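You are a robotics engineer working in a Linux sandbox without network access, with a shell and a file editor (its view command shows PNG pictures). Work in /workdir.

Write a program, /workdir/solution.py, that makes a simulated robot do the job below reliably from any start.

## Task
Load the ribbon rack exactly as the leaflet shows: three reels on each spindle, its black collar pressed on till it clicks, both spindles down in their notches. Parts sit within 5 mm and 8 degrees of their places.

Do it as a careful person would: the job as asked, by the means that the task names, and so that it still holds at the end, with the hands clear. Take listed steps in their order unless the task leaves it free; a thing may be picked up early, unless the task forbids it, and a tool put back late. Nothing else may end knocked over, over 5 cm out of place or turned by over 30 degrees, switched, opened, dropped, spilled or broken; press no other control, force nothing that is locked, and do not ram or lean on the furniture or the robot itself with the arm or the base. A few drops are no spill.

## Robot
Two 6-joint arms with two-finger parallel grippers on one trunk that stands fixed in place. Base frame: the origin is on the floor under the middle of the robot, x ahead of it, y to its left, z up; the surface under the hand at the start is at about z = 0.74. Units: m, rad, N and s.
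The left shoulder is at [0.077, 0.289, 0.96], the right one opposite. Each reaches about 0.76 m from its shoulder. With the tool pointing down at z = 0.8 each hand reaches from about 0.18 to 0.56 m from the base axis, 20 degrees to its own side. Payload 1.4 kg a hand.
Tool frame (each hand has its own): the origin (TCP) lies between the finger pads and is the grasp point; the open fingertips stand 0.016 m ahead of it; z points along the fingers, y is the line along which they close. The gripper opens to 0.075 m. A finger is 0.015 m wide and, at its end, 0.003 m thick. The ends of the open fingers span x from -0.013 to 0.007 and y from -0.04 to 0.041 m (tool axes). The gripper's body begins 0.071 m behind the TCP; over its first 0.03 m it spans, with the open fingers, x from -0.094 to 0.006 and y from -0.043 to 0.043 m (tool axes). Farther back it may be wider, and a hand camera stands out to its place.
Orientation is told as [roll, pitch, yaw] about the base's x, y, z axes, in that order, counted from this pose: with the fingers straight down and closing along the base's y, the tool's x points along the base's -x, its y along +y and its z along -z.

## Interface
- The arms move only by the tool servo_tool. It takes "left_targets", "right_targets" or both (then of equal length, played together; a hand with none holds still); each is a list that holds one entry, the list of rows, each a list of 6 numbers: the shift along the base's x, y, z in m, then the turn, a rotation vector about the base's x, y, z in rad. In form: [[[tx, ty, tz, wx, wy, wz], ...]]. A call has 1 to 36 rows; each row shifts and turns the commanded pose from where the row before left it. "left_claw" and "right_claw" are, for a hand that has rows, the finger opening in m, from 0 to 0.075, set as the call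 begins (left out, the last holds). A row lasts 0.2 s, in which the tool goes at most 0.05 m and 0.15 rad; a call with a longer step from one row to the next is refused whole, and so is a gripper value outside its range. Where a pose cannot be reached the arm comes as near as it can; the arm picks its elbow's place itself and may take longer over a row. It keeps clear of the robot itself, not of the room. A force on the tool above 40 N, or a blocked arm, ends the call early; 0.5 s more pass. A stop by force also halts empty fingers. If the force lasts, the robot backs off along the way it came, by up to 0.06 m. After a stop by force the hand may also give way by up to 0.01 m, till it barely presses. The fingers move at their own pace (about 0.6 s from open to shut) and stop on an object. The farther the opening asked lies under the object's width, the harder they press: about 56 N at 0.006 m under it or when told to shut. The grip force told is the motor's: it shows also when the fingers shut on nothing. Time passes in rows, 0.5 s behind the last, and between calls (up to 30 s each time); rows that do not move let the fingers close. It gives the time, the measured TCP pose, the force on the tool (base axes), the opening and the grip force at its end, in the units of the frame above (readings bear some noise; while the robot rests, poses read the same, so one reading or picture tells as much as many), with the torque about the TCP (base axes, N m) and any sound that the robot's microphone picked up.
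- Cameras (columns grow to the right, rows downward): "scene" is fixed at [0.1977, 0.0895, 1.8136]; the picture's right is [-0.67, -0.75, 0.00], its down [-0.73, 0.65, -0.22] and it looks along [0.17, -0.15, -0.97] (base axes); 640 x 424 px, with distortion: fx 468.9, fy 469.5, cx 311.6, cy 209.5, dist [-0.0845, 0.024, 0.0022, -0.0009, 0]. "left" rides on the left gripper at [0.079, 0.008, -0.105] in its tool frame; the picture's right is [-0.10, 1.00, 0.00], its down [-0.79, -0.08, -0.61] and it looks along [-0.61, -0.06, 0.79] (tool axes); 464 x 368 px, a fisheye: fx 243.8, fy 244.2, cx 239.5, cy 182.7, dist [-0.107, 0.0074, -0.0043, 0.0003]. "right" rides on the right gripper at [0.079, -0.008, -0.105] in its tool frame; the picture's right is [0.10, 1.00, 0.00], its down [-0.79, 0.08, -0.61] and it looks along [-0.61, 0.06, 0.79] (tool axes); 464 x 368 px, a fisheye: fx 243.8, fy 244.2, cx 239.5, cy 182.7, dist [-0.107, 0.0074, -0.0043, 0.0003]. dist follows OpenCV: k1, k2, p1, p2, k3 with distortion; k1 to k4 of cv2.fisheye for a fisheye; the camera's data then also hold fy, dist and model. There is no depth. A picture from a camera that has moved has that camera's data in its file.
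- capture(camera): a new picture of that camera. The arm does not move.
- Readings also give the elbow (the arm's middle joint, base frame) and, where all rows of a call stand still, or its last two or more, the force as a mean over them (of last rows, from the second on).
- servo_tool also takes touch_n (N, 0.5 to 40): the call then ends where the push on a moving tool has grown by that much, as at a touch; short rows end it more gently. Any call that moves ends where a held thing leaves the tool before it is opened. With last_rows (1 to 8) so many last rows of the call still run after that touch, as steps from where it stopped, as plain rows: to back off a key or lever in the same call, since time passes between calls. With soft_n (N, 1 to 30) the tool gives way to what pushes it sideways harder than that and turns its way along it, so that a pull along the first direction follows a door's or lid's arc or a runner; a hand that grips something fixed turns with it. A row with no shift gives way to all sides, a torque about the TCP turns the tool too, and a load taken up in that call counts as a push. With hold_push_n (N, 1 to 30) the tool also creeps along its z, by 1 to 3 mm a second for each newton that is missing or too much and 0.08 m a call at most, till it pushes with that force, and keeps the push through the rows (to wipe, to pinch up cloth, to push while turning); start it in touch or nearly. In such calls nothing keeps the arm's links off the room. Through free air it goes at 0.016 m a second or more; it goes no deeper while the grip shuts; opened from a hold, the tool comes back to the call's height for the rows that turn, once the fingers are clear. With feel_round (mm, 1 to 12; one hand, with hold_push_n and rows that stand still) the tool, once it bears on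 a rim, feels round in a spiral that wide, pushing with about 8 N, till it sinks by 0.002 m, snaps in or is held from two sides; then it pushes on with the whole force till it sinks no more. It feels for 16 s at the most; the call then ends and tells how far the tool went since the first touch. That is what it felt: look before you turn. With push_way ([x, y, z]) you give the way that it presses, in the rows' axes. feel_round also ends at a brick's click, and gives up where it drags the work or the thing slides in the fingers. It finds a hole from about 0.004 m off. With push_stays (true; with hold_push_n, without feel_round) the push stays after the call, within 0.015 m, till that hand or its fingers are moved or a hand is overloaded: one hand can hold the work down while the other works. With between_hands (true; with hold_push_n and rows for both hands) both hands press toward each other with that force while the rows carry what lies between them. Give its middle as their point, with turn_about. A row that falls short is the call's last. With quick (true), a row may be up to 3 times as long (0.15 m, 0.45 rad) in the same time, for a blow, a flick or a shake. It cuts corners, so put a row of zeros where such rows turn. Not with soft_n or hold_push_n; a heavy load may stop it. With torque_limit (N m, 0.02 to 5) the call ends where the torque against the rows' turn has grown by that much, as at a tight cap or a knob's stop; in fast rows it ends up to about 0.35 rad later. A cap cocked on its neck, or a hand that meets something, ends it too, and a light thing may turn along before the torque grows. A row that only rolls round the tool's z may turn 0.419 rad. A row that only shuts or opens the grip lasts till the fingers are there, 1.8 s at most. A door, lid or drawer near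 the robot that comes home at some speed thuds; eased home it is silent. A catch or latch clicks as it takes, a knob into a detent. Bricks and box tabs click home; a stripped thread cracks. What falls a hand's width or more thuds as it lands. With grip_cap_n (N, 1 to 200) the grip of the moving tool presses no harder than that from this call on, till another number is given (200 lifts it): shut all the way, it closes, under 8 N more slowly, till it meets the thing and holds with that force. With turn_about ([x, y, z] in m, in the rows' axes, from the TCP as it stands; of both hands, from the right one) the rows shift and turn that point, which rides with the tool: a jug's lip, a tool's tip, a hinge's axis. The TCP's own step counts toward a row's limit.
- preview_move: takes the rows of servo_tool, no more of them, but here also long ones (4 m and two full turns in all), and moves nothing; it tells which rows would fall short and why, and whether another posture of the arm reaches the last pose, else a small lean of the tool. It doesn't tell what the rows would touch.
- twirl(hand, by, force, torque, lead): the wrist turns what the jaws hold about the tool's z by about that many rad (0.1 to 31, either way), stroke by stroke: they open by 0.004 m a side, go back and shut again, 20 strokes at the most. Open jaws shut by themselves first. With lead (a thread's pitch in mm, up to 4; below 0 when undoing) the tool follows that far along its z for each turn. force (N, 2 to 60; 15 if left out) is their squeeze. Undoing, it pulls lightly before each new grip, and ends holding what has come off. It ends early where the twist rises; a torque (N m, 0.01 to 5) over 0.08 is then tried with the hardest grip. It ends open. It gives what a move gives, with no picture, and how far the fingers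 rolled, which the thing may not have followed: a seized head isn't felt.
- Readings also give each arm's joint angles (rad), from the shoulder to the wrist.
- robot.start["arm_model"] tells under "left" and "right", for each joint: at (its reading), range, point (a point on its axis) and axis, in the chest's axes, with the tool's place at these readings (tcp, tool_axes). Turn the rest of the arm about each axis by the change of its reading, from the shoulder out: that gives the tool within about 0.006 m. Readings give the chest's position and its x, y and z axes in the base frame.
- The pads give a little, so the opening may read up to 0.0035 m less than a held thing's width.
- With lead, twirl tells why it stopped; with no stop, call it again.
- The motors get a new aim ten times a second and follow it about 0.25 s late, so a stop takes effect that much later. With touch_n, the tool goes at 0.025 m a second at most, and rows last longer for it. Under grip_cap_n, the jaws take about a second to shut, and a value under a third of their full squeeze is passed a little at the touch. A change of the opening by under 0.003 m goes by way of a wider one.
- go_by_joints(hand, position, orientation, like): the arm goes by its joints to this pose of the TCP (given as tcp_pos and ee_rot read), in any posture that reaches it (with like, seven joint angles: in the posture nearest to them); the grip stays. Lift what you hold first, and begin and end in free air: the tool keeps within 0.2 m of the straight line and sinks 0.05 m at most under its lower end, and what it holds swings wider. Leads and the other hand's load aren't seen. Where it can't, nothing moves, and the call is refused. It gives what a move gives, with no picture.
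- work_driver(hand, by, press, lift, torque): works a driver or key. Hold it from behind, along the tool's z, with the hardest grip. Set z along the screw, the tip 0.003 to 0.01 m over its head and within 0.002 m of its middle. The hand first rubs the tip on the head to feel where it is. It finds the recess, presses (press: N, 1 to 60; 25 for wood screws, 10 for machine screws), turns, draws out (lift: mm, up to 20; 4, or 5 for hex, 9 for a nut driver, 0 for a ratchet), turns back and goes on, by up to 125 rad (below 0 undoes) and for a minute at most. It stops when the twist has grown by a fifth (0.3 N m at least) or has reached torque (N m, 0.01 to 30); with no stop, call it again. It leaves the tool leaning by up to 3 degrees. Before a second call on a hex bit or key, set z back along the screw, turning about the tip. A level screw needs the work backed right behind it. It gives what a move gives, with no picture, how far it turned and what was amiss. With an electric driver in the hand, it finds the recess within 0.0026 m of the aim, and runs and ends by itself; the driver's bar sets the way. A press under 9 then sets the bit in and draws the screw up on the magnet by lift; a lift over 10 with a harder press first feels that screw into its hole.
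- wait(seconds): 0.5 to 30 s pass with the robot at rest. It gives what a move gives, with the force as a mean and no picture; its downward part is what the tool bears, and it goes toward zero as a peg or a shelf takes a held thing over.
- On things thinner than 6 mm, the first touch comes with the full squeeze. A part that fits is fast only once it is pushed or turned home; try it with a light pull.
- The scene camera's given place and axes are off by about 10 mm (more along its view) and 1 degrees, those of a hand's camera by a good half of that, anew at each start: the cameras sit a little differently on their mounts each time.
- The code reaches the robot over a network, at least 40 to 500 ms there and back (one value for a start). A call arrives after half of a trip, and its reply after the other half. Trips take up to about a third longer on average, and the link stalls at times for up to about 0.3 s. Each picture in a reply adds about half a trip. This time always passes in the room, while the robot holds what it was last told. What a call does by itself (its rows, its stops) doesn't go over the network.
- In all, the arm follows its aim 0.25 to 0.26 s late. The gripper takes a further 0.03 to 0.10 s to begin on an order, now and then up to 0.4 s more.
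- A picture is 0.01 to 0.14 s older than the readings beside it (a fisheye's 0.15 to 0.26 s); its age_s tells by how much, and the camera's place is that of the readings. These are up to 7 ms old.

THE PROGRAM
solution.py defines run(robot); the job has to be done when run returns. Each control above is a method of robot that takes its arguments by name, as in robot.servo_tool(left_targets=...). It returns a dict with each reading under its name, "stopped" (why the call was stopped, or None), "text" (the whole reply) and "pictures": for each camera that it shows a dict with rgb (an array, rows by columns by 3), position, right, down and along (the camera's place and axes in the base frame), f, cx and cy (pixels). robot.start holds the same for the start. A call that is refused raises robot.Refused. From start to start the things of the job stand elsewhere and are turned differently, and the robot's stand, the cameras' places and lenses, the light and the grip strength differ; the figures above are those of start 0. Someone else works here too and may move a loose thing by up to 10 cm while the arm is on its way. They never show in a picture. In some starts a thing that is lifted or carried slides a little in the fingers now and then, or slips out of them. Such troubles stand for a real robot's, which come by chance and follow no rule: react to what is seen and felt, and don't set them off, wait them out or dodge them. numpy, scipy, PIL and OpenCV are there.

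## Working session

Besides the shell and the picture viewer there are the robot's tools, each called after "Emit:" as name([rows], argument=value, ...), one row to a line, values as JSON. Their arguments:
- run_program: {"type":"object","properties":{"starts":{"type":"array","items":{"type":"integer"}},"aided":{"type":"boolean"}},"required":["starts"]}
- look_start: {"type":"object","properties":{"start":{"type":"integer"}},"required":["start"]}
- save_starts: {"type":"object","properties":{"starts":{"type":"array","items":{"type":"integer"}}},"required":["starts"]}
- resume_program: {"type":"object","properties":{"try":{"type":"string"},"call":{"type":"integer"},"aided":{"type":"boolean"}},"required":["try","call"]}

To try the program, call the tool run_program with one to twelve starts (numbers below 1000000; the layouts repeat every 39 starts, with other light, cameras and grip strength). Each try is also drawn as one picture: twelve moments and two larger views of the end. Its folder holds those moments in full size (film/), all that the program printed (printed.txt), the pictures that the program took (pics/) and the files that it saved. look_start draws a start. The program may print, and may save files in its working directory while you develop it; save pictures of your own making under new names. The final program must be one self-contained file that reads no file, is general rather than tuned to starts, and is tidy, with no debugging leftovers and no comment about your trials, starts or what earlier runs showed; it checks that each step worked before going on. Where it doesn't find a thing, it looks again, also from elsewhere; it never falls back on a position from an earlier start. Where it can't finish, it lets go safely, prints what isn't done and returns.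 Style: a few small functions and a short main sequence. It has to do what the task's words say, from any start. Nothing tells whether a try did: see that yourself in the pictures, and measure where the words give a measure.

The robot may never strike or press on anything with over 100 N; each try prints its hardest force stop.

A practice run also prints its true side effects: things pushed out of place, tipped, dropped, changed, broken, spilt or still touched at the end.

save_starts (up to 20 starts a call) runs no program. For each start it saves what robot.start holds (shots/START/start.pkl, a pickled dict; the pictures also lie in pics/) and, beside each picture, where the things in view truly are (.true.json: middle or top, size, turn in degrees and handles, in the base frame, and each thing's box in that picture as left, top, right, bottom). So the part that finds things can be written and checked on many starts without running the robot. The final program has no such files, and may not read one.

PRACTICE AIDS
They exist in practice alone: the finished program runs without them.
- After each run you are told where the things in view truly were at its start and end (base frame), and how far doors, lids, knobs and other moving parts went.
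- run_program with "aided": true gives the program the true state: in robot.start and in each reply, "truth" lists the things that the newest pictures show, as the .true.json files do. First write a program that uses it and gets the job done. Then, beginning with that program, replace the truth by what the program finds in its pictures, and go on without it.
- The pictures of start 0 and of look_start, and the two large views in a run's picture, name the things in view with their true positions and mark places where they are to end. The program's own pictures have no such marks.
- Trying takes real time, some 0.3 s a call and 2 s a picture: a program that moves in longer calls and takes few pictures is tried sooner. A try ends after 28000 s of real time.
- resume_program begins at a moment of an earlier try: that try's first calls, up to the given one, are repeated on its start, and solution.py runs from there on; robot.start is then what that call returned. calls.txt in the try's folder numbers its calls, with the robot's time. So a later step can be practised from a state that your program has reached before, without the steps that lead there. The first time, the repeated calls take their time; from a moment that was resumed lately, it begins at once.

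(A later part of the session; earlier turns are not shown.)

```bash
cd /workdir && cat src/07* src/08*
```

```text
# ---------------------------------------------------------------- the arms

DOWN = pose(turn=np.pi * Y)                      # the tool with its fingers straight down
TOOL_IN_WRIST = DOWN @ pose((0.044, 0, 0.1663))
JOINT_RANGE = np.array([(-2.58, 3.02), (-1.536, 2.059), (0.45, 3.054),
                        (-1.536, 1.536), (0.3, 2.84), (-2.059, 2.059)])
JOINT_STIFFNESS = np.array([80, 80, 80, 11, 11, 11])            # N m a radian
PLAY = 0.00175                                   # of the first joint's gear, either way
# The robot's pedestal, mast and shoulders, in its base frame.
BODY = [hull(mesh((-0.2, 0.168), (-0.45, 0.45), (0.79, 0.863))), cylinder(0.8, 1.4, 0.07),
        *(placed(pose((0.06, y, 0)), [cylinder(0.8, 1.06, 0.075)])[0] for y in (-0.3, 0.3))]
# How far a pose may be off its reading, by cause: each joint's offset, four joints' sag,
# a shift of the whole arm, and a shift and turn within the hand.
ERROR_SPREAD = np.r_[[0.04] * 6, [0.05] * 4, [0.015] * 3, [0.002] * 3, [0.01] * 3]


def chain(side, joints):
    """For these joint angles: the tool's pose, and each joint's place and axis."""
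    links = [((0.06, 0.3 * side, 0.96), -side * Z, 0), ((0.02, 0, 0), Y, 0),
             ((0, 0, 0.264), Y, 90), ((0.245, 0, 0.06), Y, 90),
             ((0, 0, -0.074), side * X, 90), ((0, 0, 0), side * Z, 0)]
    frame, places, axes = np.eye(4), [], []
    for k, (offset, axis, zero) in enumerate(links):
        frame = frame @ pose(offset, (joints[..., k, None] - zero * DEG) * axis)
        places.append(frame[..., :3, 3])
        axes.append(frame[..., :3, :3] @ axis)
    return frame @ TOOL_IN_WRIST, np.stack(places, -2), np.stack(axes, -2)


def joint_angles(side, tool):
    """The joint angles for a pose of the tool. Out of reach, the elbow comes out straight."""
    x, y, z = np.moveaxis((tool @ inverse(TOOL_IN_WRIST))[..., :3, 3] - (0.06, 0.3 * side, 0.96), -1, 0)
    heading = np.arctan2(y, x)
    local = pose(turn=-heading[..., None] * Z) @ tool
    pitch = np.arctan2(-local[..., 2, 2], local[..., 0, 2])
    out, up = np.hypot(x, y) - 0.02 - 0.074 * np.cos(pitch), z + 0.074 * np.sin(pitch)
    upper, lower, span = 0.264, np.hypot(0.245, 0.06), np.hypot(out, up)

    def corner(a, b, opposite):
        return np.arccos(np.clip((a * a + b * b - opposite ** 2) / (2 * a * b), -1, 1))

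    shoulder = np.arctan2(out, up) - corner(upper, span, lower)
    elbow = np.pi - corner(upper, lower, span) + np.arctan2(0.06, 0.245)
    local = pose(turn=(np.pi / 2 - pitch)[..., None] * Y) @ local
    return np.stack([-side * heading, shoulder, elbow, pitch + np.pi / 2 - shoulder - elbow,
                     np.pi / 2 + side * np.arcsin(np.clip(local[..., 1, 2], -1, 1)),
                     side * np.arctan2(-local[..., 0, 1], -local[..., 0, 0])], -1)


def leeway(joints):
    """How far the nearest joint is from the end of its range."""
    return np.minimum(joints - JOINT_RANGE[:, 0], JOINT_RANGE[:, 1] - joints).min(-1)


def error_effects(side, joints):
    """The step by which each cause of error moves the tool."""
    tool, places, axes = chain(side, joints)
    turns = np.concatenate([np.cross(axes, tool[..., None, :3, 3] - places), axes], -1)
    hand = apply(tool, (-0.04, 0, -0.11))[..., None, :]
    weights = np.concatenate([places[..., 2:5, :], hand], -2)
    loads = [(np.cross(Z, weights[..., k:, :] - places[..., k + 1, None, :])
              * axes[..., k + 1, None, :]).sum((-1, -2)) for k in range(4)]
    own = tool[..., :3, :3].swapaxes(-1, -2)
    none = np.zeros_like(own)
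    rigid = np.block([[none + np.eye(3), none], [own, none], [none, own]])
    return np.concatenate([turns, turns[..., 1:5, :] * np.stack(loads, -1)[..., None], rigid], -2)


class Arm:
    """One arm. It learns from its pictures how its true pose differs from its readings."""

    def __init__(self, cell, name):
        self.cell, self.name, self.side = cell, name, 1 if name == 'left' else -1
        self.mount = inverse(self.reading) @ View(cell.state['pictures'][name]).pose
        self.errors, self.lessons, self.portraits = np.zeros(len(ERROR_SPREAD)), [], []
        self.aim, self.opening = self.reading, WIDE_OPEN         # as commanded
        self.swing = joint_angles(self.side, self.reading)[0]    # the first joint, behind its gear
        self.held, self.hold = None, np.eye(4)                   # the part in the hand, its pose there
        self.goal, self.mishaps = self.joints, []
        self.shoulder = apply(inverse(cell.board), (0.06, 0.3 * self.side, MAT_OVER_FLOOR))
        self.rest = joint_angles(self.side, pose((0.265, 0.46 * self.side, 1.0)) @ DOWN)
        self.other_arm = hull(mesh((0.1, 0.42), (-0.38 * self.side, -0.6 * self.side), (0.95, 1.3)))

    def sensor(self, name):
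        return np.array(self.cell.state[f'{self.name}_{name}'])

    @property
    def reading(self):
        turn = Rotation.from_euler('xyz', self.sensor('ee_rot')).as_rotvec()
        return pose(self.sensor('tcp_pos'), turn) @ DOWN

    @property
    def joints(self):
        return np.r_[self.swing, joint_angles(self.side, self.reading)[1:]]

    @property
    def tool(self):
        return self.true_pose(self.joints)

    @property
    def lag(self):
        """How far the command is ahead of the tool."""
        return (self.aim - self.reading)[:3, 3] @ self.cell.board[:3, :3]

    def true_pose(self, joints):
        error = self.errors @ error_effects(self.side, joints)
        return inverse(self.cell.board) @ moved(chain(self.side, joints)[0], error)

    def solve(self, goals):
        """The joint readings at which the tool truly has these poses."""
        goals = self.cell.board @ goals
        joints = joint_angles(self.side, goals)
        for _ in range(3):
            joints = joint_angles(self.side, moved(goals, -self.errors @ error_effects(self.side, joints)))
        return joints

    def learn(self, camera):
        """Take in where the camera truly is. The newest lesson counts most, stray ones least."""
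        self.lessons.append((chain(self.side, self.joints)[0], self.cell.board @ camera))
        readings, cameras = np.array(self.lessons).swapaxes(0, 1)
        weights = np.repeat([1000., 250], 3) * np.r_[np.ones(len(readings) - 1), 10][:, None]
        errors = step_between(readings, cameras @ inverse(self.mount)) * weights
        effects = error_effects(self.side, joint_angles(self.side, readings)) * weights[:, None]
        effects = np.hstack(effects)
        trust = np.ones(len(readings))
        for _ in range(8):
            weighted = effects * np.repeat(trust, 6)
            self.errors = np.linalg.solve(weighted @ effects.T + np.diag(ERROR_SPREAD ** -2), weighted @ errors.ravel())
            trust[:-1] = (1 + (norm(errors - (self.errors @ effects).reshape(-1, 6))[:-1] / 4) ** 2) ** -1.5

    def interpret(self, picture):
        """The view in a picture of the hand's camera. Learns from it where the hand is."""
        if len(self.portraits) < 4 and self.sensor('opening') > WIDE_OPEN - 0.001:
            self.portraits.append(picture)
            self.mount = true_mount(self.portraits, self.mount)
        view = View(picture)
        view.pose = self.mount
        mask_gripper(view, self.sensor('opening'))
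        view.pose = self.tool @ self.mount
        if self.held:
            self.held.pose = self.tool @ self.hold
        if localise(view, self.cell.solids(fixed=False)):
            self.learn(view.pose)
        view.pose = self.tool @ self.mount
        return view

    def look(self):
        """Take a picture; a second one if the hand is far from where it was thought to be."""
        for _ in range(2):
            expected, known = self.tool[:3, 3], len(self.lessons)
            view = self.interpret(self.cell.robot.capture(camera=self.name)['pictures'][self.name])
            if norm(self.tool[:3, 3] - expected) < 0.008 + 0.012 * (known < 3):
                break
        if len(self.lessons) == known < 2:
            raise Setback(f'the {self.name} hand does not see the board')
        return view

    def gaps(self, joints, solids, opening, reach=0.02, loaded=False):
        """How far the arm, and with `loaded` its part, stays from the solids in each posture.

        Gaps wider than the reach are not told apart.
        """
        balls = gripper_balls(opening)
        if loaded:
            balls = np.vstack([balls, self.held.balls(self.hold)])
        tools, places, _ = chain(self.side, joints)
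        forearm, radii = np.linspace(places[:, 2], places[:, 3], 5, axis=1), np.r_[balls[:, 3], [0.045] * 5]
        true = np.hstack([apply(self.true_pose(joints), balls[:, :3]), apply(inverse(self.cell.board), forearm)])
        as_read = np.hstack([apply(tools, balls[:, :3]), forearm])
        room = distances(as_read, BODY + [self.other_arm], distances(true, solids, radii + reach))
        return (room - radii).min(1)

    def unease(self, joints):
        """The cost of postures that are stretched out, or like one in which something went wrong."""
        return 2 * np.maximum((1.15 - joints[:, 2]) / 0.4, 0) ** 2 \
            + sum(1.2 * np.exp(-(norm(joints - mishap) / 0.35) ** 2) for mishap in self.mishaps)

    def take_up_play(self, poses, play):
        for turn in joint_angles(self.side, poses)[:, 0]:
            self.swing = np.clip(self.swing, turn - play, turn + play)

    def command(self, aims, **options):
        """Lead the commanded pose through these poses, one a row."""
        for first in range(0, len(aims), 36):
            batch = np.array([self.aim, *aims[first:first + 36]])
            options[f'{self.name}_targets'] = [step_between(batch[:-1], batch[1:]).tolist()]
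            state = self.cell.state = self.cell.robot.servo_tool(**options)
            self.cell.clicks += any(word in str(state.get('heard')) for word in ('click', 'snap'))
            self.take_up_play(batch[1:], 10 * PLAY)
            self.take_up_play(self.reading[None], PLAY)
            self.aim = self.reading if state['stopped'] else batch[-1]
            if state['stopped']:
                raise Setback(f"the {self.name} arm was stopped: {state['stopped']}")

    def claw(self, opening):
        """The option that sets the fingers, if they are not yet set so."""
        change, self.opening = opening != self.opening, opening
        return {f'{self.name}_claw': opening} if change else {}

    def grip(self, opening, force=200):
        self.command([self.aim], grip_cap_n=force, **self.claw(opening))

    def advance(self, step, pace, pause=0):
        count = 2 + int(max(norm(step[:3]) / pace, norm(step[3:]) / 0.08) - 0.5)
        self.command(moved(self.aim, np.outer(np.minimum(np.arange(1, count + pause + 1) / count, 1), step)))

    def glide(self, tool, pause=0):
        """Go straight to a pose near by."""
        joints = self.solve(tool)
        if leeway(joints) < 0:
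            raise Setback(f'the {self.name} arm does not reach')
        self.advance(step_between(self.aim, chain(self.side, joints)[0]), 0.02, pause)

    def nudge(self, *shifts):
        """Lead the command, and so the tool, through these shifts, whatever it trails by."""
        way = subdivided(np.array([np.zeros(3), *shifts]), 0.008)[1:]
        self.command(pose(way @ self.cell.board[:3, :3].T) @ self.aim)

    def bear_down(self, force):
        """Push down this much harder, bending the soft joints so that the tool keeps its place."""
        bend = -force * error_effects(self.side, self.joints)[:6, 2] / JOINT_STIFFNESS
        self.advance(step_between(self.aim, chain(self.side, joint_angles(self.side, self.aim) + bend)[0]), 0.004)

    def clearest_way(self, goal, opening):
        """Of several ways to these joint angles, the one high over the table and clear of things."""
        ends, solids = np.array([self.joints, goal]), self.cell.solids(without=[self.held]) + GROUND
        tools = self.true_pose(ends)
        inward = unit((self.shoulder - tools[:, :3, 3]) * [1, 1, 0])
        options = []
        for height, back in [(0, 0), *mesh([0.17, 0.22, 0.27], [0, 0.06, 0.12])]:
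            raised = pose(np.maximum(height - tools[:, 2:3, 3], 0) * Z + back * inward) @ tools
            corners = np.clip(self.solve(raised), *(JOINT_RANGE + [0.05, -0.05]).T)
            way = subdivided(np.array([ends[0], *corners, ends[1]]), 0.05)
            gaps, places = self.gaps(way, solids, opening, 0.06, bool(self.held)), self.true_pose(way)[:, :3, 3]
            low = np.maximum(0.16 + (self.held.height / 2 if self.held else 0) - places[1:, 2], 0)
            risk = (np.maximum(1 - gaps / 0.03, 0) ** 3).sum() + 60 * low @ norm(np.diff(places[:, :2], axis=0))
            if gaps.min() > min(0.002, *gaps[[0, -1]] - 0.002):
                options.append((risk + 0.012 * len(way), way, gaps))
        if not options:
            raise Setback(f'the {self.name} arm has no clear way')
        return min(options, key=lambda option: option[0])[1:]

    def travel(self, goal, opening=None):
        """Go to these joint angles, slowly where it is tight, and come to rest there."""
        self.goal, opening = goal, opening or self.opening
        way, gaps = self.clearest_way(goal, opening or self.sensor('opening'))
        poses = chain(self.side, way)[0]
        steps, pace = step_between(poses[:-1], poses[1:]), np.clip(0.7 * gaps[1:], 0.015, 0.04)
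        rows = norm(steps[:, :3]) / pace, norm(steps[:, 3:]) / pace / 3, abs(np.diff(way.T[:3])).max(0) / 0.09
        clock = np.cumsum(np.r_[0, np.max(rows, 0)])
        ticks = np.r_[np.linspace(0, clock[-1] - 0.2, 2 + int(clock[-1]))[1:], [clock[-1]] * 3]
        way = np.array([np.interp(ticks, clock, joint) for joint in way.T]).T
        self.command(chain(self.side, way)[0], **self.claw(opening))
        if (abs(self.lag - 0.007 * Z) > (0.008, 0.008, 0.016)).any() or abs(self.joints - goal).max() > 0.08:
            self.aim = self.reading
            raise Setback(f'the {self.name} arm fell short')

# ---------------------------------------------------------------- the table as a whole

RECIPE = ('red', 'white', 'green', 'collar'), ('blue', 'yellow', 'pink', 'collar')   # front, back
OUTLOOKS = np.array([(x, side * y, 0) for side in (1, -1)
                     for x, y in ((-0.09, 0.29), (0.13, 0.29), (0.13, 0.09), (-0.09, 0.09))])
YAWS = pose(turn=np.arange(0, 360, 7.5)[:, None] * DEG * Z)


class Cell:
    """The robot and what it knows of the table."""

    def __init__(self, robot):
        self.robot, self.state, self.clicks = robot, robot.start, 0
        pictures = robot.start['pictures']
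        self.board = find_board([View(picture) for picture in pictures.values()])
        self.furniture = RACK + placed(inverse(self.board), BODY[:1])
        self.loose = [Part(name) for names in RECIPE for name in ('spindle', *names)]
        self.spindles = []                       # those in a socket or in the rack
        self.arms, self.busy = [Arm(self, 'left'), Arm(self, 'right')], None
        views = [arm.interpret(pictures[arm.name]) for arm in self.arms]
        overview = View(pictures['scene'])
        overview.pose = inverse(self.board) @ overview.pose
        if localise(overview, []):
            views.append(overview)
        self.furniture += leaflet_solid(find_leaflet(views), 0.006)

    def solids(self, without=(), fixed=True):
        parts = [part for part in self.loose + self.spindles if part.pose is not None and part not in without]
        return self.furniture * fixed + [solid for part in parts for solid in part.solids(part.pose)]

    def use(self, arm):
        """Make room for this arm: the other one goes to rest."""
        for other in self.arms:
            if other is not arm and abs(other.joints - other.rest).max() > 0.15:
                self.busy = other
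                other.travel(other.rest)
        self.busy = arm

    def inspect(self, place):
        """Views of this place from above: one, or none if no hand gets there."""
        leans = mesh(np.array([-15, 0, 15, 30, 45]) * DEG)
        sights = pose(turn=-leans * Y) @ DOWN @ pose(-0.2 / np.cos(leans) * Z)
        tools = (pose(place) @ YAWS[::2, None] @ sights).reshape(-1, 4, 4)
        for arm in sorted(self.arms, key=lambda arm: norm(arm.shoulder - place)):
            joints = arm.solve(tools)
            clear = (leeway(joints) > 0.15) & (arm.gaps(joints, self.solids(), WIDE_OPEN, 0.04) > 0.03)
            costs = abs(joints[:, 5]) + 0.5 * abs(joints[:, 4] - np.pi / 2) + 3 * tools[:, 2, 2] + 0.3 * arm.unease(joints)
            if clear.any():
                try:
                    self.use(arm)
                    arm.travel(joints[clear][costs[clear].argmin()], WIDE_OPEN)
                    return [arm.look()]
                except Setback:
                    arm.mishaps.append(arm.goal)
        return []

    def survey(self):
        """Look the whole table over and note where the loose parts are."""
        views = [view for place in OUTLOOKS for view in self.inspect(place)]
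        for part in sorted(self.loose, key=lambda part: ('reel', 'spindle', 'collar').index(part.kind)):
            part.pose = find_part(views, part, self.solids())
            if part.pose is None:
                part.guesses = list(pose(likely_places(views, part, self.solids(), 1)))

    def recognise(self, views, part):
        """The part's pose in these views: where it is expected, or else anywhere."""
        solids = self.solids(without=[part])
        found = best_match(views, part, np.array(part.guesses)[:, None], solids) if part.guesses else None
        return find_part(views, part, solids) if found is None else found

    def seek(self, part):
        """Look for a part that has gone astray, from one place after another."""
        last = [part.middle(guess) * [1, 1, 0] for guess in part.guesses[:1]]
        around = mesh([-0.13, 0.02, 0.19], np.linspace(-0.38, 0.38, 5), [0]) + np.random.uniform(-0.03, 0.03, 3) * [1, 1, 0]
        views = []
        for place in last + sorted(around, key=lambda place: norm(place - (last or OUTLOOKS)[0])):
            views += self.inspect(place)
            part.pose = self.recognise(views[-3:], part) if views else None
            if part.pose is not None:
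                return
        raise Setback(f'the {part.name} part is nowhere to be seen')

    def confirm(self, views, part):
        """Measure the part anew in close views, and note what else has moved in them."""
        expected = part.pose
        part.pose, share = locate(views, part, expected, self.solids(without=[part]))
        if share < 0.42:
            part.guesses.insert(0, expected)
            part.pose = self.recognise(views, part)
            raise Setback(f'the {part.name} part is not where it was')
        for other in self.loose:
            if other is not part and other.pose is not None and self.has_moved(views[0], other):
                raise Setback(f'the {other.name} part has moved')

    def has_moved(self, view, part):
        """Whether a part near by is gone from its place in the view. If so, it is to be sought."""
        solids = self.solids(without=[part])
        if norm(part.middle(part.pose) - view.eye) < 0.2 and view.sees(part.balls(part.pose)[:, :3], solids).mean() > 0.6 \
                and presence([view], part, part.pose[None])[0] < 0.05 \
                and part.measure([view], solids, part.pose, 0.004, 0.05)[1] < 0.25:
            part.pose, part.guesses = None, [part.pose]
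        return part.pose is None
```

```bash
cd /workdir && cat src/09*
```

```text
# ---------------------------------------------------------------- planning moves

# How a kind of part is gripped: the point between the pads that meets its axis, the heights
# on that axis (best first), the hand's leans from it, the opening before and on it, the force.
Style = namedtuple('Style', 'pad heights leans opening width force')
STYLES = {'reel': Style((-0.001, 0, 0.015), (0.005, 0.009, 0.013), range(-40, 51, 5), WIDE_OPEN, 0.052, 45),
          'collar': Style((-0.001, 0, 0.015), (0.0045, 0.007), range(-60, 61, 5), 0.05, 0.0305, 200),
          'spindle': Style((-0.001, 0, 0.01), (0.07, 0.048, 0.008), range(-130, 131, 5), 0.04, 0.009, 35),
          'loaded': Style((-0.006, 0, 0.002), (0.064, 0.074), range(-120, 121, 5), 0.068, 0.051, 45)}
# Where a part is to go: its pose at rest, and heights over that: where the hand lets go,
# and where the part may catch on its way down. Last, the spindle that it goes on.
Berth = namedtuple('Berth', 'rest drop rims host', defaults=(0, (), None))
Move = namedtuple('Move', 'cost arm part grip berth')
PIN_FLOOR, SHOULDER, TIP = 0.0015, 0.0986, 0.1285                # heights of a spindle in a socket
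THREADING_LEANS = range(-10, 21, 5)              # at which the camera sees a bore well
RISE = 0.04                                      # a part is lifted straight by this much
AWKWARD = 3                                      # the cost from which a detour is considered


def style_of(part):
    return STYLES['loaded' if part.load else part.kind]


def socket_berth(socket):
    return Berth(pose(socket + PIN_FLOOR * Z), rims=(SOCKET_TOP - PIN_FLOOR,))


def spindle_berth(socket, spindle, part):
    """The place of the next part on a spindle that stands in the socket."""
    seat = PIN_FLOOR + spindle.seat(len(spindle.load))
    if part.kind == 'collar':
        return Berth(pose(socket + seat * Z), 0.007, (TIP - seat,), spindle)
    return Berth(pose(socket + seat * Z), max(0.052 - seat, 0.002), (TIP - seat, SHOULDER - seat), spindle)


def notch_berth(notch):
    """The place in the rack, allowing for how far a spindle slides out of its reels when lifted."""
    return Berth(pose(notch + 0.0625 * Y, np.pi / 2 * X), rims=(0.029, 0.017))


def hover_height(berth):
    return max(berth.rims, default=0.01) + 0.025


def standoff(tools, distance):
    """Poses up and back from these, from which an open hand comes in."""
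    return pose(distance * unit(Z - tools[..., :3, 2])) @ tools


def stance_costs(arm, part, tools, rise, host=None):
    """How awkward each of these poses of the tool is, to take or leave the part at."""
    shape, tools = tools.shape[:-2], tools.reshape(-1, 4, 4)
    costs, style = np.full(len(tools), np.inf), style_of(part)
    good = np.flatnonzero((tools[:, 2, 2] < -0.3) & (leeway(joint_angles(arm.side, arm.cell.board @ tools)) > 0))
    if len(good):
        tools = tools[good]
        joints = arm.solve(np.array([tools, standoff(tools, 0.025), standoff(tools, 0.055), pose(rise * Z) @ tools]))
        slack = leeway(joints).min(0)
        below = GROUND + (host.solids(host.pose) if host else [])
        around = arm.cell.solids(without=[part, host])
        gap = np.r_[arm.gaps(np.vstack(joints[:3]), around, style.opening),
                    arm.gaps(np.vstack(joints[::3]), around, style.width)].reshape(5, -1).min(0)
        floor = arm.gaps(joints[0], below, style.opening)
        spare = np.min([slack / 0.1, gap / 0.004, (floor + 0.001) / 0.002], 0)
        costs[good] = np.where(spare > 0.25, 6 * (spare < 1), np.inf) + arm.unease(joints[1]) \
            + 4 * np.maximum(1 - gap / 0.02, 0) ** 2 + 2 * np.maximum(1 - slack / 0.35, 0) ** 2 \
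            + 0.15 * abs(joints[0, :, 5]) + 0.5 * (1 + tools[:, 2, 2])
    return costs.reshape(shape)


def leaving_costs(arm, part, grips, berth):
    """The same for leaving the part in the berth, with these poses of the tool in its frame."""
    tools = pose(berth.drop * Z) @ berth.rest @ grips
    return stance_costs(arm, part, tools, hover_height(berth) - berth.drop, berth.host)


def grip_choices(part, berth, stride=2):
    """Poses of the tool in the part's frame, in rows that differ in yaw only; and each row's cost."""
    style = style_of(part)
    choices = mesh(style.heights, np.array(THREADING_LEANS if berth.host else style.leans)[::stride] * DEG)
    grips = pose(choices[:, :1] * Z, -choices[:, 1:] * Y) @ DOWN @ pose(-np.array(style.pad))
    balls = gripper_balls(style.width + 0.008)
    clear = (distances(apply(grips, balls[:, :3]), part.solids(np.eye(4))) - balls[:, 3]).min(1) > 0.002
    costs = np.minimum((15 if berth.host else 2) * (choices[:, 1] - 10 * DEG) ** 2, 1) + 2 * (choices[:, 1] > 35 * DEG) * len(berth.rims)
    costs = 0.5 * (choices[:, :1] == style.heights).argmax(1) + costs * (not part.load)
    return YAWS[::stride] @ grips[clear, None], costs[clear]


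def plan(cell, part, berth, stride=2):
    """The best way for one hand to take the part to the berth; sought more finely if it is awkward."""
    best, others = Move(np.inf, None, part, None, berth), cell.solids([part, berth.host], fixed=False)
    if distances(part.balls(berth.rest)[:, :3], others).min() < 0.002:
        return best
    grips, costs = grip_choices(part, berth, stride)
    for arm in cell.arms:
        taking = stance_costs(arm, part, part.pose @ grips, RISE)
        rows = np.flatnonzero(np.isfinite(taking).any(1))
        if len(rows):
            totals = taking[rows].min(1) + leaving_costs(arm, part, grips[rows], berth).min(1) + costs[rows]
            if totals.min() < best.cost:
                row = rows[totals.argmin()]
                best = Move(totals.min(), arm, part, grips[row, taking[row].argmin()], berth)
    return plan(cell, part, berth, 1) if stride > 1 and AWKWARD < best.cost < np.inf else best


def ways_to_lie(part, in_hand):
    """Poses in which the part can be let go of on the mat, about the origin; at a pinch, as it is."""
    as_it_is = pose(-part.middle(part.pose) * [1, 1, 0] - part.balls(part.pose)[:, 2].min() * Z) @ part.pose
    if part.kind == 'spindle':
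        lying = pose(SHAPES['reel'][0][2] * Z, np.pi / 2 * Y) if part.load else LYING
        return [*YAWS[::6] @ pose(-part.height / 2 * X) @ lying] + [as_it_is] * in_hand
    return [np.eye(4)] + [as_it_is] * bool(angle(part.pose[:3, 2], Z) > 0.15)


def free_spots(cell, part, in_hand=False):
    """Berths to set the part aside in, the best first: free sockets, or roomy places on the mat."""
    solids, size = cell.solids(without=[part]), max(0.04, 0.4 * part.height)
    if part.kind == 'spindle':
        yield from (socket_berth(socket) for socket in SOCKETS if distances(socket + 0.06 * Z, solids) > 0.02)
    places = mesh(np.linspace(-1, 1, 16) * (MAT[0] - 0.75 * size), np.linspace(-1, 1, 41) * (MAT[1] - size), [0])
    room = np.min([distances(places + height * Z, solids) for height in (0.008, 0.07)], 0)
    room = np.minimum(room, np.min([norm(places - socket) for socket in SOCKETS], 0) - 0.045)
    costs = np.max([norm(places - arm.shoulder) for arm in cell.arms], 0) + 4 * np.maximum(1.5 * size - room, 0)
    costs[room < size] = np.inf
    for _ in range(6):
        if np.isfinite(costs).any():
            place = places[costs.argmin()]
            costs[norm(places - place) < 0.07] = np.inf
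            yield from (Berth(pose(place) @ way) for way in ways_to_lie(part, in_hand))


@contextmanager
def supposing(thing, **facts):
    """Think of a thing as being otherwise for a while."""
    true = {name: getattr(thing, name) for name in facts}
    vars(thing).update(facts)
    yield
    vars(thing).update(true)


def detour(cell, other, cost_after, least):
    """The move that sets a part aside, if that and the cost after it stay under the least so far."""
    best = None
    for spot in free_spots(cell, other):
        first = plan(cell, other, spot)
        if first.cost + 1.5 < least:
            with supposing(other, pose=spot.rest):
                total = first.cost + 1.5 + cost_after()
            if total < least:
                best, least = first._replace(cost=total), total
        if best and least < AWKWARD + 1.5:
            break
    return best


def next_move(cell, part, berth):
    """The move to the berth, or a better one before it: of the part, or of what is in its way."""
    best, ends = plan(cell, part, berth), np.array([part.middle(part.pose), berth.rest[:3, 3]])
    if best.cost > AWKWARD:
        best = detour(cell, part, lambda: plan(cell, part, berth).cost, best.cost) or best
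    for other in cell.loose:
        if best.cost > AWKWARD + 1.5 and other is not part and other.pose is not None \
                and norm(ends - other.middle(other.pose)).min() < 0.08 + 1.5 * other.height:
            with supposing(other, pose=None):
                helps = plan(cell, part, berth).cost + 1.5 < best.cost
            best = helps and detour(cell, other, lambda: plan(cell, part, berth).cost, best.cost) or best
    if not np.isfinite(best.cost):
        raise Setback(f'no hand gets the {part.name} part to its place')
    return best


def full_spindle(berth):
    """A spindle as it will be in the berth when it is filled."""
    spindle = Part('spindle')
    spindle.pose, spindle.load = berth.rest, [Part(name) for name in RECIPE[0]]
    return spindle


def socket_cost(cell, socket, notch):
    """How awkward it is to fill a spindle in this socket and lay it in the notch."""
    spindle, reel = full_spindle(socket_berth(socket)), Part('red')
    with supposing(cell, loose=[]):
        laying = min(plan(cell, spindle, notch_berth(notch)).cost, 3 * AWKWARD)
        spindle.load = []
        berth = spindle_berth(socket, spindle, reel)
        grips, costs = grip_choices(reel, berth)
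        return laying + 4 * min((leaving_costs(arm, reel, grips, berth).min(1) + costs).min() for arm in cell.arms)


def clearing_move(cell, socket, notch):
    """A move that sets aside a part which a full spindle in the socket or notch would hem in, or None."""
    standing, lying = full_spindle(socket_berth(socket)), full_spindle(notch_berth(notch))
    for part in cell.loose:
        def cost_later():
            with supposing(cell, spindles=cell.spindles + [standing] + [lying] * (len(cell.spindles) == 0)):
                return plan(cell, part, Berth(pose(socket + TIP * Z), host=standing)).cost

        place = part.pose[:3, 3]
        if part.kind != 'spindle' and (norm(place - socket) < 0.12 or abs(place[1]) < 0.09):
            cost = cost_later()
            move = cost > AWKWARD and detour(cell, part, cost_later, cost)
            if move:
                return move
    return None
```

```bash
cd /workdir && cat src/10*
```

```text
# ---------------------------------------------------------------- handling parts

STEERING = np.array([0.7, 0.7, 1])               # the share of an error that one nudge takes out


def is_held(arm):
    return -0.4 < arm.sensor('opening') / style_of(arm.held).width - 1 < 0.3


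def check_hold(arm):
    if not is_held(arm):
        raise Setback(f'the {arm.held.name} part is not in the fingers')


def aim_at(cell, move):
    """Look at the part from close by. Gives the tool's pose for gripping it."""
    arm, part, expected = move.arm, move.part, move.part.middle(move.part.pose)
    cell.confirm([arm.look()], part)
    tool = part.pose @ move.grip
    if norm(part.middle(part.pose) - expected) > 0.007 or np.isinf(stance_costs(arm, part, tool, RISE)):
        raise Setback(f'the {part.name} part lies otherwise than planned')
    return tool


def take(cell, move):
    """Grip the part and lift it clear."""
    arm, part, style = move.arm, move.part, style_of(move.part)
    cell.clicks = 0
    cell.use(arm)
    arm.travel(arm.solve(standoff(part.pose @ move.grip, 0.055)), style.opening)
    arm.glide(standoff(aim_at(cell, move), 0.025), pause=2)
    goal = aim_at(cell, move)[:3, 3]
    for _ in range(4):
        if norm(goal - arm.tool[:3, 3]) > 0.0018 and arm.lag[2] > -0.012:
            arm.nudge(goal - arm.tool[:3, 3])
    if norm(goal - arm.tool[:3, 3]) > 0.005:
        raise Setback(f'the hand does not get round the {part.name} part')
    arm.grip(0, style.force)
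    arm.held, arm.hold, part.guesses = part, inverse(arm.tool) @ part.pose, [part.pose]
    arm.hold[1, 3] -= part.middle(arm.hold)[1]
    if abs(arm.sensor('opening') - style.width) > 0.004:
        let_go(arm)
        raise Setback(f'the fingers have missed the {part.name} part')
    arm.glide(pose(RISE * Z) @ arm.tool)
    check_hold(arm)


def measure_hold(cell, arm, view):
    """See how the part sits in the fingers, where it may have slid. Tells whether that worked."""
    def measure(hold, shift, tilt):
        with supposing(view, usable=view.with_fingers):
            return part.measure([view], solids, tool @ hold, (shift, 0.0007, shift), (0.015, tilt, 0.015), tool, (6, 3, 2, 2))

    part, tool, middle = arm.held, arm.tool, pose(arm.held.middle(arm.hold))
    solids = cell.solids(without=[part])
    frame, share = measure(arm.hold, 0.0015, 0.03)
    if share < 0.7:
        slides = mesh([-0.005, 0, 0.005], [0], [-0.005, 0, 0.005], [0], [-0.4, -0.15, 0, 0.15, 0.4], [0])
        holds = moved(np.tile(middle, (len(slides), 1, 1)), slides) @ inverse(middle) @ arm.hold
        frame, share = max([(frame, share + 0.06)] + [measure(hold, 0.004, 0.1) for hold in holds], key=itemgetter(1))
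    if share > 0.4:
        part.pose, arm.hold = frame, inverse(tool) @ frame
    return share > 0.4


def sight(cell, arm, berth):
    """Look at the part in the hand and at its host. Gives the pose at rest to aim for."""
    part, host, view = arm.held, berth.host, arm.look()
    seen = measure_hold(cell, arm, view)
    if berth.rims and not (seen and np.isfinite(leaving_costs(arm, part, inverse(arm.hold), berth))):
        raise Setback(f'the {part.name} part sits askew in the fingers')
    if host:
        frame, share = host.measure([view], cell.solids(without=[host]), host.pose, 0.0007, 0.01, reaches=(4, 2))
        if share > 0.3:
            return pose((apply(frame, 0.11 * Z) - berth.rest[:3, 3]) * [1, 1, 0]) @ berth.rest
    return berth.rest


def way_to(arm, rest, height=0):
    """The shift that takes the part's foot, or if it lies its middle, to this height over its rest."""
    point = arm.held.height / 2 * Z * (1 - rest[2, 2])
    return apply(rest, point) + height * Z - apply(arm.tool @ arm.hold, point)


def sink(arm, rest, height):
    """Lower the part to this height in steps. Tells whether nothing held it up."""
    for level in subdivided(np.array([-way_to(arm, rest)[2:], [height]]), 0.021)[1:, 0]:
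        for _ in range(3):
            arm.nudge(way_to(arm, rest, level) * STEERING)
            check_hold(arm)
            if way_to(arm, rest, level)[2] > -0.004:
                break
            if arm.lag[2] < -0.009:
                return False
    return True


def pass_rim(arm, rest, rim):
    """Line the part up just over a height at which it may catch, and go on down. Tells whether it passed."""
    for _ in range(4):
        way = way_to(arm, rest, rim + 0.003) * STEERING
        if norm(way[:2]) > 0.0007:
            arm.nudge(way * [1, 1, way[2] < 0])
    way = way_to(arm, rest, rim - 0.01) * STEERING - max(arm.lag[2], 0) * Z
    arm.nudge(way * [1, 1, 0], way * [1, 1, 0.5], way)
    check_hold(arm)
    return way_to(arm, rest, rim)[2] > 0.0035


def lift(arm, height):
    """Raise the tool by about this much, whatever it bears on."""
    goal = arm.tool[2, 3] + height
    arm.nudge((height + 0.004 - min(arm.lag[2], 0)) * Z)
    arm.nudge(max(goal - arm.tool[2, 3], 0) * Z)


def lower(cell, arm, berth):
    """Bring the part down into the berth. Where it catches: lift it, look again and try a little aside."""
    for peck in range(15):
        aside = pose(turn=2.4 * peck * Z)[:3, 0] * 0.0004 * peck ** 0.5
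        rest = pose(aside) @ sight(cell, arm, berth)
        height = -way_to(arm, rest)[2]
        if peck == 0:
            arm.glide(pose((height - 0.01) * Z) @ rest @ inverse(arm.hold))
        elif angle(arm.held.pose[:3, 2], rest[:3, 2]) > 2.5 * DEG:
            arm.glide(pose(height * Z) @ rest @ inverse(arm.hold))
        rims = [rim for rim in berth.rims if rim < height]
        if all(sink(arm, rest, rim + 0.004) and pass_rim(arm, rest, rim) for rim in rims) and sink(arm, rest, berth.drop):
            return
        if not berth.rims:
            break
        lift(arm, 0.012)
    raise Setback(f'the {arm.held.name} part does not go down')


def press_home(cell, arm, berth):
    """Bear down on the collar, harder and harder, till it clicks."""
    for force in (6, 4, 4, 4, 4):
        if not cell.clicks:
            arm.bear_down(force)
    if not cell.clicks and way_to(arm, berth.rest)[2] < -0.001:
        raise Setback('the collar does not click')
    cell.clicks = 1


def put(cell, arm, berth):
    """Carry the part in the hand to the berth, leave it there and see how it lies."""
    part = arm.held
    costs = leaving_costs(arm, part, YAWS @ inverse(arm.hold), berth)
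    if not np.isfinite(costs.min()):
        raise Setback(f'the {part.name} part cannot be left there as it is held')
    berth = berth._replace(rest=berth.rest @ YAWS[costs.argmin()])
    part.guesses.insert(0, berth.rest)
    arm.travel(arm.solve(pose(hover_height(berth) * Z) @ berth.rest @ inverse(arm.hold)))
    check_hold(arm)
    lower(cell, arm, berth)
    if berth.host and part.kind == 'collar':
        press_home(cell, arm, berth)
    let_go(arm)
    part.pose = berth.rest
    views = [arm.look()]
    found, share = locate(views, part, berth.rest, cell.solids(without=[part]))
    if share < 0.42 or not lies_in(part, found, berth):
        views += cell.inspect(part.middle(berth.rest) * [1, 1, 0])
    cell.confirm(views, part)


def lies_in(part, frame, berth):
    off = part.middle(inverse(berth.rest) @ frame) - part.height / 2 * Z
    return max(norm(off[:2]), abs(off[2])) < 0.005 and angle(frame[:3, 2], berth.rest[:3, 2]) < 6 * DEG


def let_go(arm):
    """Take the load off the hand, open it and draw it back."""
    opening, arm.held = style_of(arm.held).opening, None
    arm.glide(arm.tool)
    arm.grip(opening)
    arm.glide(standoff(arm.tool, 0.055), pause=1)


def set_aside(cell, arm):
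    """Put the part in the hand down where there is room, letting go as low as the hand gets."""
    measure_hold(cell, arm, arm.look())
    spots = list(free_spots(cell, arm.held, in_hand=True))
    for drop in (0, 0.005, 0.012, 0.025):
        for spot in (spot._replace(drop=drop) for spot in spots):
            if np.isfinite(leaving_costs(arm, arm.held, YAWS @ inverse(arm.hold), spot)).any():
                return put(cell, arm, spot)
    raise Setback(f'there is no place for the {arm.held.name} part')


def recover(cell):
    """After a setback: lift the hand clear, and set aside what it still holds."""
    arm = cell.busy
    arm.mishaps.append(arm.goal)
    part = arm.held
    if part and not is_held(arm):
        part.pose = part = arm.held = None
    if part and part.kind == 'collar' and cell.clicks:
        return let_go(arm)
    rise = 0.15 - part.balls(arm.tool @ arm.hold)[:, 2].min() if part else 0.09 - arm.tool[2, 3]
    if rise > 0:
        lift(arm, rise)
    if part:
        set_aside(cell, arm)


def is_home(cell, part, berth):
    """Whether the part lies in the berth; a collar also has to have clicked."""
    return lies_in(part, part.pose, berth) and (part.kind != 'collar' or cell.clicks > 0)


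def persist(cell, parts, choose_move):
    """Make the moves that are called for till there are none, getting over setbacks on the way."""
    troubled = False
    for _ in range(14):
        try:
            if troubled:
                recover(cell)
            troubled = False
            for part in parts:
                if part.pose is None:
                    cell.seek(part)
            move = choose_move()
            if move is None:
                return
            take(cell, move)
            put(cell, move.arm, move.berth)
        except (Setback, cell.robot.Refused) as trouble:
            print(f'Setback: {trouble}.')
            troubled = True
    raise Setback('too many setbacks')


def bring(cell, part, berth):
    persist(cell, [*cell.loose, part], lambda: None if is_home(cell, part, berth) else next_move(cell, part, berth))


# ---------------------------------------------------------------- the job

def nearest(cell, name, socket):
    return min((part for part in cell.loose if part.name == name), key=lambda part: norm(part.pose[:3, 3] - socket))


def fill_and_lay(cell, names, notch):
    """Stand a spindle in a socket, thread its reels, press its collar on and lay it in the rack."""
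    socket = min(SOCKETS, key=lambda socket: socket_cost(cell, socket, notch))
    persist(cell, cell.loose, lambda: clearing_move(cell, socket, notch))
    spindle = nearest(cell, 'spindle', socket)
    bring(cell, spindle, socket_berth(socket))
    cell.loose.remove(spindle)
    cell.spindles.append(spindle)
    for name in names:
        part = nearest(cell, name, socket)
        bring(cell, part, spindle_berth(socket, spindle, part))
        cell.loose.remove(part)
        spindle.load.append(part)
    bring(cell, spindle, notch_berth(notch))


def withdraw(cell):
    """Empty the hands, on the mat if they hold something, and take them away."""
    for _ in range(3):
        try:
            if cell.busy:
                recover(cell)
            return cell.use(None)
        except (Setback, cell.robot.Refused) as trouble:
            print(f'Setback: {trouble}.')


def run(robot):
    cell, undone = Cell(robot), ['front', 'back']
    try:
        cell.survey()
        for names, notch in zip(RECIPE, NOTCHES):
            fill_and_lay(cell, names, notch)
            undone.pop(0)
    except (Setback, robot.Refused) as trouble:
        print(f'Giving up: {trouble}. Spindles not done: {undone}.')
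    withdraw(cell)
```

```bash
cd /workdir && cat dev/log.py dev/ov.py dev/tr.py dev/sum.py dev/ed.py dev/build.py; ls runs | tail -20; ls dev
```

```text
# ---- dev only: logging wrapper
import sys,time; sys.path.insert(0,'/workdir/dev')
from rec import recorded
np.set_printoptions(precision=1,suppress=True,linewidth=220)
U=np.repeat([1e3,1/DEG],3); G=globals(); D={}
LOGF=open('log.txt','w'); _print=print
def print(*a): say('PRINT',*a)
def say(*a):
    c=D.get('cell'); _print('%4d %5.0fs'%(len(D['robot'].calls),c.state['time'] if c else 0),*a,flush=True,file=LOGF)
def wrap(owner,name):
    def deco(f):
        old=owner[name] if isinstance(owner,dict) else getattr(owner,name)
        new=lambda *a,**k: f(old,*a,**k)
        owner.__setitem__(name,new) if isinstance(owner,dict) else setattr(owner,name,new)
    return deco
def desc(m): return '%s by %s cost %.1f lean %.0f from %s to %s'%(m.part.name,m.arm.name,m.cost,np.arctan2(-m.grip[2,0],-m.grip[2,2])/DEG,m.part.pose[:3,3]*1e3,m.berth.rest[:3,3]*1e3)
import copy
def snapshot(c):
    part=lambda p:(p.name,p.pose,[q.name for q in p.load])
    return copy.deepcopy(dict(board=c.board,furniture=c.furniture,loose=[part(p) for p in c.loose],spindles=[part(p) for p in c.spindles],clicks=c.clicks,
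        state={k:v for k,v in c.state.items() if k!='pictures'},arms=[{k:v for k,v in vars(a).items() if k not in('cell','held','portraits')} for a in c.arms]))
@wrap(Cell,'__init__')
def _(f,s,robot):
    D['robot']=robot; f(s,robot); D['cell']=s; say('board',s.board[:3,3]*1e3,np.arctan2(s.board[1,0],s.board[0,0])/DEG)
@wrap(G,'fit')
def _(f,*a):
    r=f(*a); D['fit']=r[1:]; return r
@wrap(G,'localise')
def _(f,*a,**k):
    r=f(*a,**k); D['loc']=D.get('loc','')+('' if r else ' FAIL'); return r
@wrap(G,'match_board')
def _(f,*a,**k):
    r=f(*a,**k); D['loc']=D.get('loc','')+' %d/%d'%r[1:]; return r
@wrap(G,'locate')
def _(f,views,s,guess,*a,**k):
    D['quiet']=[]; r=f(views,s,guess,*a,**k); q=D.pop('quiet')
    if 'finding' not in D:
        say('    loc',s.name,len(s.load),'%.2f'%r[1],np.array(q)*100,'at',r[0][:3,3]*1e3,'moved',(s.middle(r[0])-s.middle(guess))*1e3,'axis',r[0][:3,2]*57.3)
        D['robot'].notes[-1]['parts'].append((s.name,[p.name for p in s.load],r[0]))
    return r
@wrap(G,'best_match')
def _(f,views,s,*a,**k):
    D['finding']=1; r=f(views,s,*a,**k); D.pop('finding')
    if 'surveyed' in D: say('    match',s.name,len(views),None if r is None else (r[:3,3]*1e3,r[:3,2]*57.3))
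    return r
@wrap(Arm,'interpret')
def _(f,s,*a,**k):
    t=s.tool; D['loc']=''; v=f(s,*a,**k); say('  look',s.name[0],D['loc'],step_between(t,s.tool)*U)
    D['robot'].notes.append(dict(call=len(D['robot'].calls),cam=s.name,pose=v.pose,mount=s.mount,parts=[])); return v
@wrap(Part,'measure')
def _(f,s,views,solids,guess,*a,**k):
    r=f(s,views,solids,guess,*a,**k)
    if 'quiet' in D: D['quiet'].append(r[1])
    elif len(views)==1 and 'finding' not in D:
        say('    fit',s.name,len(s.load),'%.2f'%r[1],'at',r[0][:3,3]*1e3,'moved',(s.middle(r[0])-s.middle(guess))*1e3,'axis',r[0][:3,2]*57.3,'turned %.1f'%(angle(r[0][:3,2],guess[:3,2])/DEG))
        D['robot'].notes[-1]['parts'].append((s.name,[p.name for p in s.load],r[0]))
    return r
@wrap(Cell,'survey')
def _(f,s):
    f(s); D['surveyed']=1
    for p in s.loose: say('survey',p.name,None if p.pose is None else (p.middle(p.pose)*1e3,round(angle(p.pose[:3,2],Z)/DEG)))
@wrap(G,'take')
def _(f,c,m):
    D['robot'].snaps[len(D['robot'].calls)]=snapshot(c); say('TAKE',desc(m)); f(c,m); say('  held, opening %.1f force %.0f'%(m.arm.sensor('opening')*1e3,m.arm.sensor('gripper_force')))
@wrap(G,'put')
def _(f,c,arm,b):
    say('PUT',arm.held.name,b.rest[:3,3]*1e3); f(c,arm,b)
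@wrap(G,'pass_rim')
def _(f,arm,rest,rim):
    say('  rim at',(rest[:3,3]+rim*Z)*1e3); n=len(D['robot'].calls); r=f(arm,rest,rim); say('  RIM',arm.held.name,arm.name,'%.0f'%((rest[2,3]+rim)*1e3),r,'calls',len(D['robot'].calls)-n); return r
@wrap(G,'measure_hold')
def _(f,c,arm,v):
    h=arm.hold; D['quiet']=[]; r=f(c,arm,v); q=D.pop('quiet'); p=arm.held; m=pose(p.height/2*Z)
    say('    hold',p.name,r,'%.2f'%q[0],'best %.2f'%max(q),step_between(h@m,arm.hold@m)*U,'foot',p.pose[:3,3]*1e3)
    D['robot'].notes[-1]['parts'].append((p.name,[x.name for x in p.load],p.pose)); return r
@wrap(G,'recover')
def _(f,c):
    D['n']=D.get('n',0)+1; say('RECOVER',D['n'])
    if D['n']>int(open('/workdir/dev/maxset.txt').read()): raise KeyError('dev limit')
    f(c)
@wrap(Cell,'seek')
def _(f,c,p):
    say('SEEK',p.name); f(c,p)
def where(s,tag):
    st=s.cell.state; extra={k:v for k,v in st.items() if not k.startswith(('left','right','chest')) and k not in('stopped','text','time','truth','pictures','stops so far')}
    say('    ',tag,(s.tool@s.hold if s.held else s.tool)[:3,3]*1e3,'lag',s.cell.board[:3,:3].T@(s.aim-s.reading)[:3,3]*1e3,'F',s.sensor('ft_force'),extra or '')
for _n in ('nudge','glide','bear_down','grip','travel'):
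    @wrap(Arm,_n)
    def _(f,s,*a,_n=_n,**k):
        f(s,*a,**k); where(s,_n+' '+s.name[0]+(' %s'%(a[-1]*1e3) if _n=='nudge' else ''))
_run=run
def run(robot):
    try: _run(robot)
    except Exception:
        import traceback; say('CRASH',traceback.format_exc())
    r=robot.capture(camera='scene'); import resource
    say('END','rss',resource.getrusage(0).ru_maxrss//1000,'cpu %.0f'%time.process_time())
run=recorded(run)
"""ov.py run cols half calls... : noted views with the fitted parts drawn -> view/m.png"""
import sys; sys.path.insert(0,'/workdir/dev')
from lib import *
from show import rec,tile
def noted(d,call):
    n=[x for x in d['notes'] if x['call']==call][0]; v=View(d['calls'][call-1][2]['pictures'][n['cam']])
    st=[c[2] for c in d['calls'][:call] if c[0]!='capture'][-1]
    v.pose=n['mount']; mask_gripper(v,st[n['cam']+'_opening']); v.pose=n['pose']; v.tool=n['pose']@inverse(n['mount']); v.note=n; v.raw=d['calls'][call-1][2]['pictures'][n['cam']]['rgb']; v.state=st; return v
def mk(name,load,frame):
    p=Part(name); p.load=[Part(n) for n in load]; p.pose=frame; return p
def overlay(v,parts,sc=3,half=80,centre=None,dots=True):
    im=cv2.resize(np.clip(v.raw*1.25,0,255).astype(np.uint8),None,fx=sc,fy=sc,interpolation=cv2.INTER_CUBIC)
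    solids=[s for p in parts for s in p.solids(p.pose)]
    for part,col in zip(parts,[(0,255,0),(255,0,255),(0,255,255)]*5):
        m=part.marks(v,part.pose,[s for p in parts if p is not part for s in p.solids(p.pose)])
        if dots:
          for p in v.project(m[:,0]): cv2.circle(im,tuple(np.round((p+.5)*sc-.5).astype(int).tolist()),1,col,-1)
    if centre is None: centre=parts[0].middle(parts[0].pose) if parts else v.tool[:3,3]
    c=((v.project(centre[None])[0])*sc).astype(int)
    im=cv2.copyMakeBorder(im,*[half*sc*2]*4,cv2.BORDER_CONSTANT); c=np.clip(c+half*sc*2,half*sc,[im.shape[1]-half*sc,im.shape[0]-half*sc])
    return im[c[1]-half*sc:c[1]+half*sc,c[0]-half*sc:c[0]+half*sc].copy()
if __name__=='__main__':
    d=rec(sys.argv[1]); ims=[]; half=int(sys.argv[3]); sc=max(1,240//half)
    for c in sys.argv[4:]:
        v=noted(d,abs(int(c))); im=overlay(v,[mk(*p) for p in v.note['parts']][:2],sc,half,dots=int(c)>0); cv2.putText(im,c,(3,14),0,.5,(255,255,0),1); ims.append(im)
    tile(ims,int(sys.argv[2]))
"""tr.py run name calls... : true places (board frame, mm) of things with that in their name"""
import sys; sys.path.insert(0,'/workdir/dev')
from lib import *
from show import rec
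np.set_printoptions(precision=1,suppress=True,linewidth=200)
def true_board(d):
    b=[t for r in [d['start']]+[c[2] for c in d['calls']] for t in r.get('truth',[]) if 'board' in t['name']][0]
    return inverse(pose((*b['centre'][:2],.749),(b['yaw']+90)*DEG*Z))
if __name__=='__main__':
  d=rec(sys.argv[1]); B=true_board(d)
  for c in map(int,sys.argv[3:]):
    r=d['calls'][c-1][2] if c else d['start']
    print(c,*['%s %s t%s y%s;'%(t['name'].replace('ribbon ','').replace('wooden ','')[:7],(apply(B,np.array(t['centre']))*1e3).round(),t.get('tilt'),t['yaw']) for t in r.get('truth',[]) if any(k in t['name'] for k in sys.argv[2].split(','))])
"""sum.py glob : one line a try + its setbacks"""
import sys,glob,re,pickle,numpy as np; sys.path.insert(0,'/workdir/dev')
from lib import *
for p in sorted(x for g in sys.argv[1].split(',') for x in glob.glob('/workdir/runs/'+g)):
    L=open(p+'/log.txt').read().splitlines(); d=pickle.load(open(p+'/rec.pkl','rb')); T=d['calls'][-1][2].get('truth',[]); v=''
    b=[t for r in [d['start']]+[c[2] for c in d['calls']] for t in r.get('truth',[]) if 'board' in t['name']]
    if b:
        B=inverse(pose((*b[0]['centre'][:2],.749),(b[0]['yaw']+90)*DEG*Z)); P=[(t['name'],apply(B,np.array(t['centre']))) for t in T]; bad=[]
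        for names,n in zip(RECIPE,NOTCHES):
            for name,y in zip(('spindle',*names),(.0007,.0235,.001,-.0215,-.0395)):
                e=min([norm(x-n-y*Y) for nm,x in P if name in nm]+[9])
                if e>.004: bad.append('%s:%.0f'%(name,e*1e3))
        rk=[norm((x-(.02,0,0))[:2])*1e3 for nm,x in P if 'rack' in nm]
        v=('OK' if not bad else 'BAD '+' '.join(bad))+(' rack moved %.0f'%rk[0] if rk and rk[0]>1.5 else '')
    puts=[]
    for l in L:
        if ' PUT ' in l: puts.append([l.split()[0],l.split()[3][:3],[]])
        m=re.search(r'RIM (\w+) (\w+) (\d+) False',l)
        if m: puts[-1][2].append(m[2][0]+m[3])
    st=int(p.split('start')[-1]); print('==',p[14:],'layout',st%39,v,'|',L[-1].strip()[:11],'| takes',sum('TAKE' in l for l in L),'| pecks',sum(len(x[2]) for x in puts),*['%s@%s:%dx%s'%(n,c,len(r),r[-1]) for c,n,r in puts if len(r)>2],'| snaps',sum("'snap'" in l for l in L),*[re.search("'heard': '(.*?)'",l)[1]+'@'+l.split()[0] for l in L if "'heard'" in l and "'snap'" not in l])
    seen=set()
    for i,l in enumerate(L):
        if ('PRINT' in l or 'SEEK' in l) and l[11:] not in seen: seen.add(l[11:]); print('  ',l[:150].replace('PRINT Setback: ',''))
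        if 'CRASH' in l: print('  ',' / '.join(x.strip() for x in L[i:-1] if x.strip())[-330:])
def sub(f,a,b):
    f='/workdir/src/'+[x for x in __import__('os').listdir('/workdir/src') if x.startswith(f)][0] if len(f)==2 else f
    s=open(f).read(); assert s.count(a)==1,(f,a,s.count(a)); open(f,'w').write(s.replace(a,b))
def between(f,a,b,new):
    """replace from the start of a up to the start of b (None: the end)"""
    f='/workdir/src/'+[x for x in __import__('os').listdir('/workdir/src') if x.startswith(f)][0] if len(f)==2 else f
    s=open(f).read(); assert s.count(a)==1,(f,a,s.count(a)); i=s.index(a); j=len(s) if b is None else s.index(b,i); open(f,'w').write(s[:i]+new+s[j:])
import glob,sys
src=''.join(open(f).read() for f in sorted(glob.glob('/workdir/src/[0-9]*.py')))
open('/workdir/dev/lib.py','w').write(src)
if len(sys.argv)>1:
    extra='' if sys.argv[1]=='final' else '\n\n'+''.join(open('/workdir/dev/'+a).read() for a in sys.argv[1:])
    open('/workdir/solution.py','w').write(src.rstrip('\n')+'\n'+extra)
022_start76
022_start77
022_start78
022_start79
022_start80
022_start81
022_start82
023_start18
024_start83
024_start84
024_start85
024_start86
024_start87
024_start88
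024_start89
024_start90
024_start91
024_start92
024_start93
024_start94
__pycache__
armerr.py
build.py
cam.py
common.py
crop.py
dims.py
dry.py
ed.py
edge.py
fake.py
fing.py
fit0.py
fit1.py
grip.pkl
harness.py
holdset.py
ik.py
kin.py
lib.py
log.py
map.py
maxset.txt
meas.py
mont.py
ov.py
pk.py
plot.py
poses004.pkl
poses004b.pkl
rackfit.py
rec.py
rims.py
show.py
startviews.py
sum.py
t_arm.py
t_col.py
t_expo.py
t_find.py
t_fit.py
t_hand.py
t_hold.py
t_lag.py
t_lag2.py
t_lag3.py
t_leaf.py
t_loc.py
t_mount.py
t_mount2.py
t_plan.py
t_play.py
t_pres.py
t_self.py
t_stiff.py
t_surv.py
t_why.py
tr.py
tracer.py
x1.py
x2.py
x3.py
x4.py
x5.py
x6.py
x_18.py
x_base.py
x_hard.py
x_look.py
x_o2.py
x_o3.py
x_opt.py
x_play.py
x_prev.py
x_rack.py
x_res.py
x_survey.py
```

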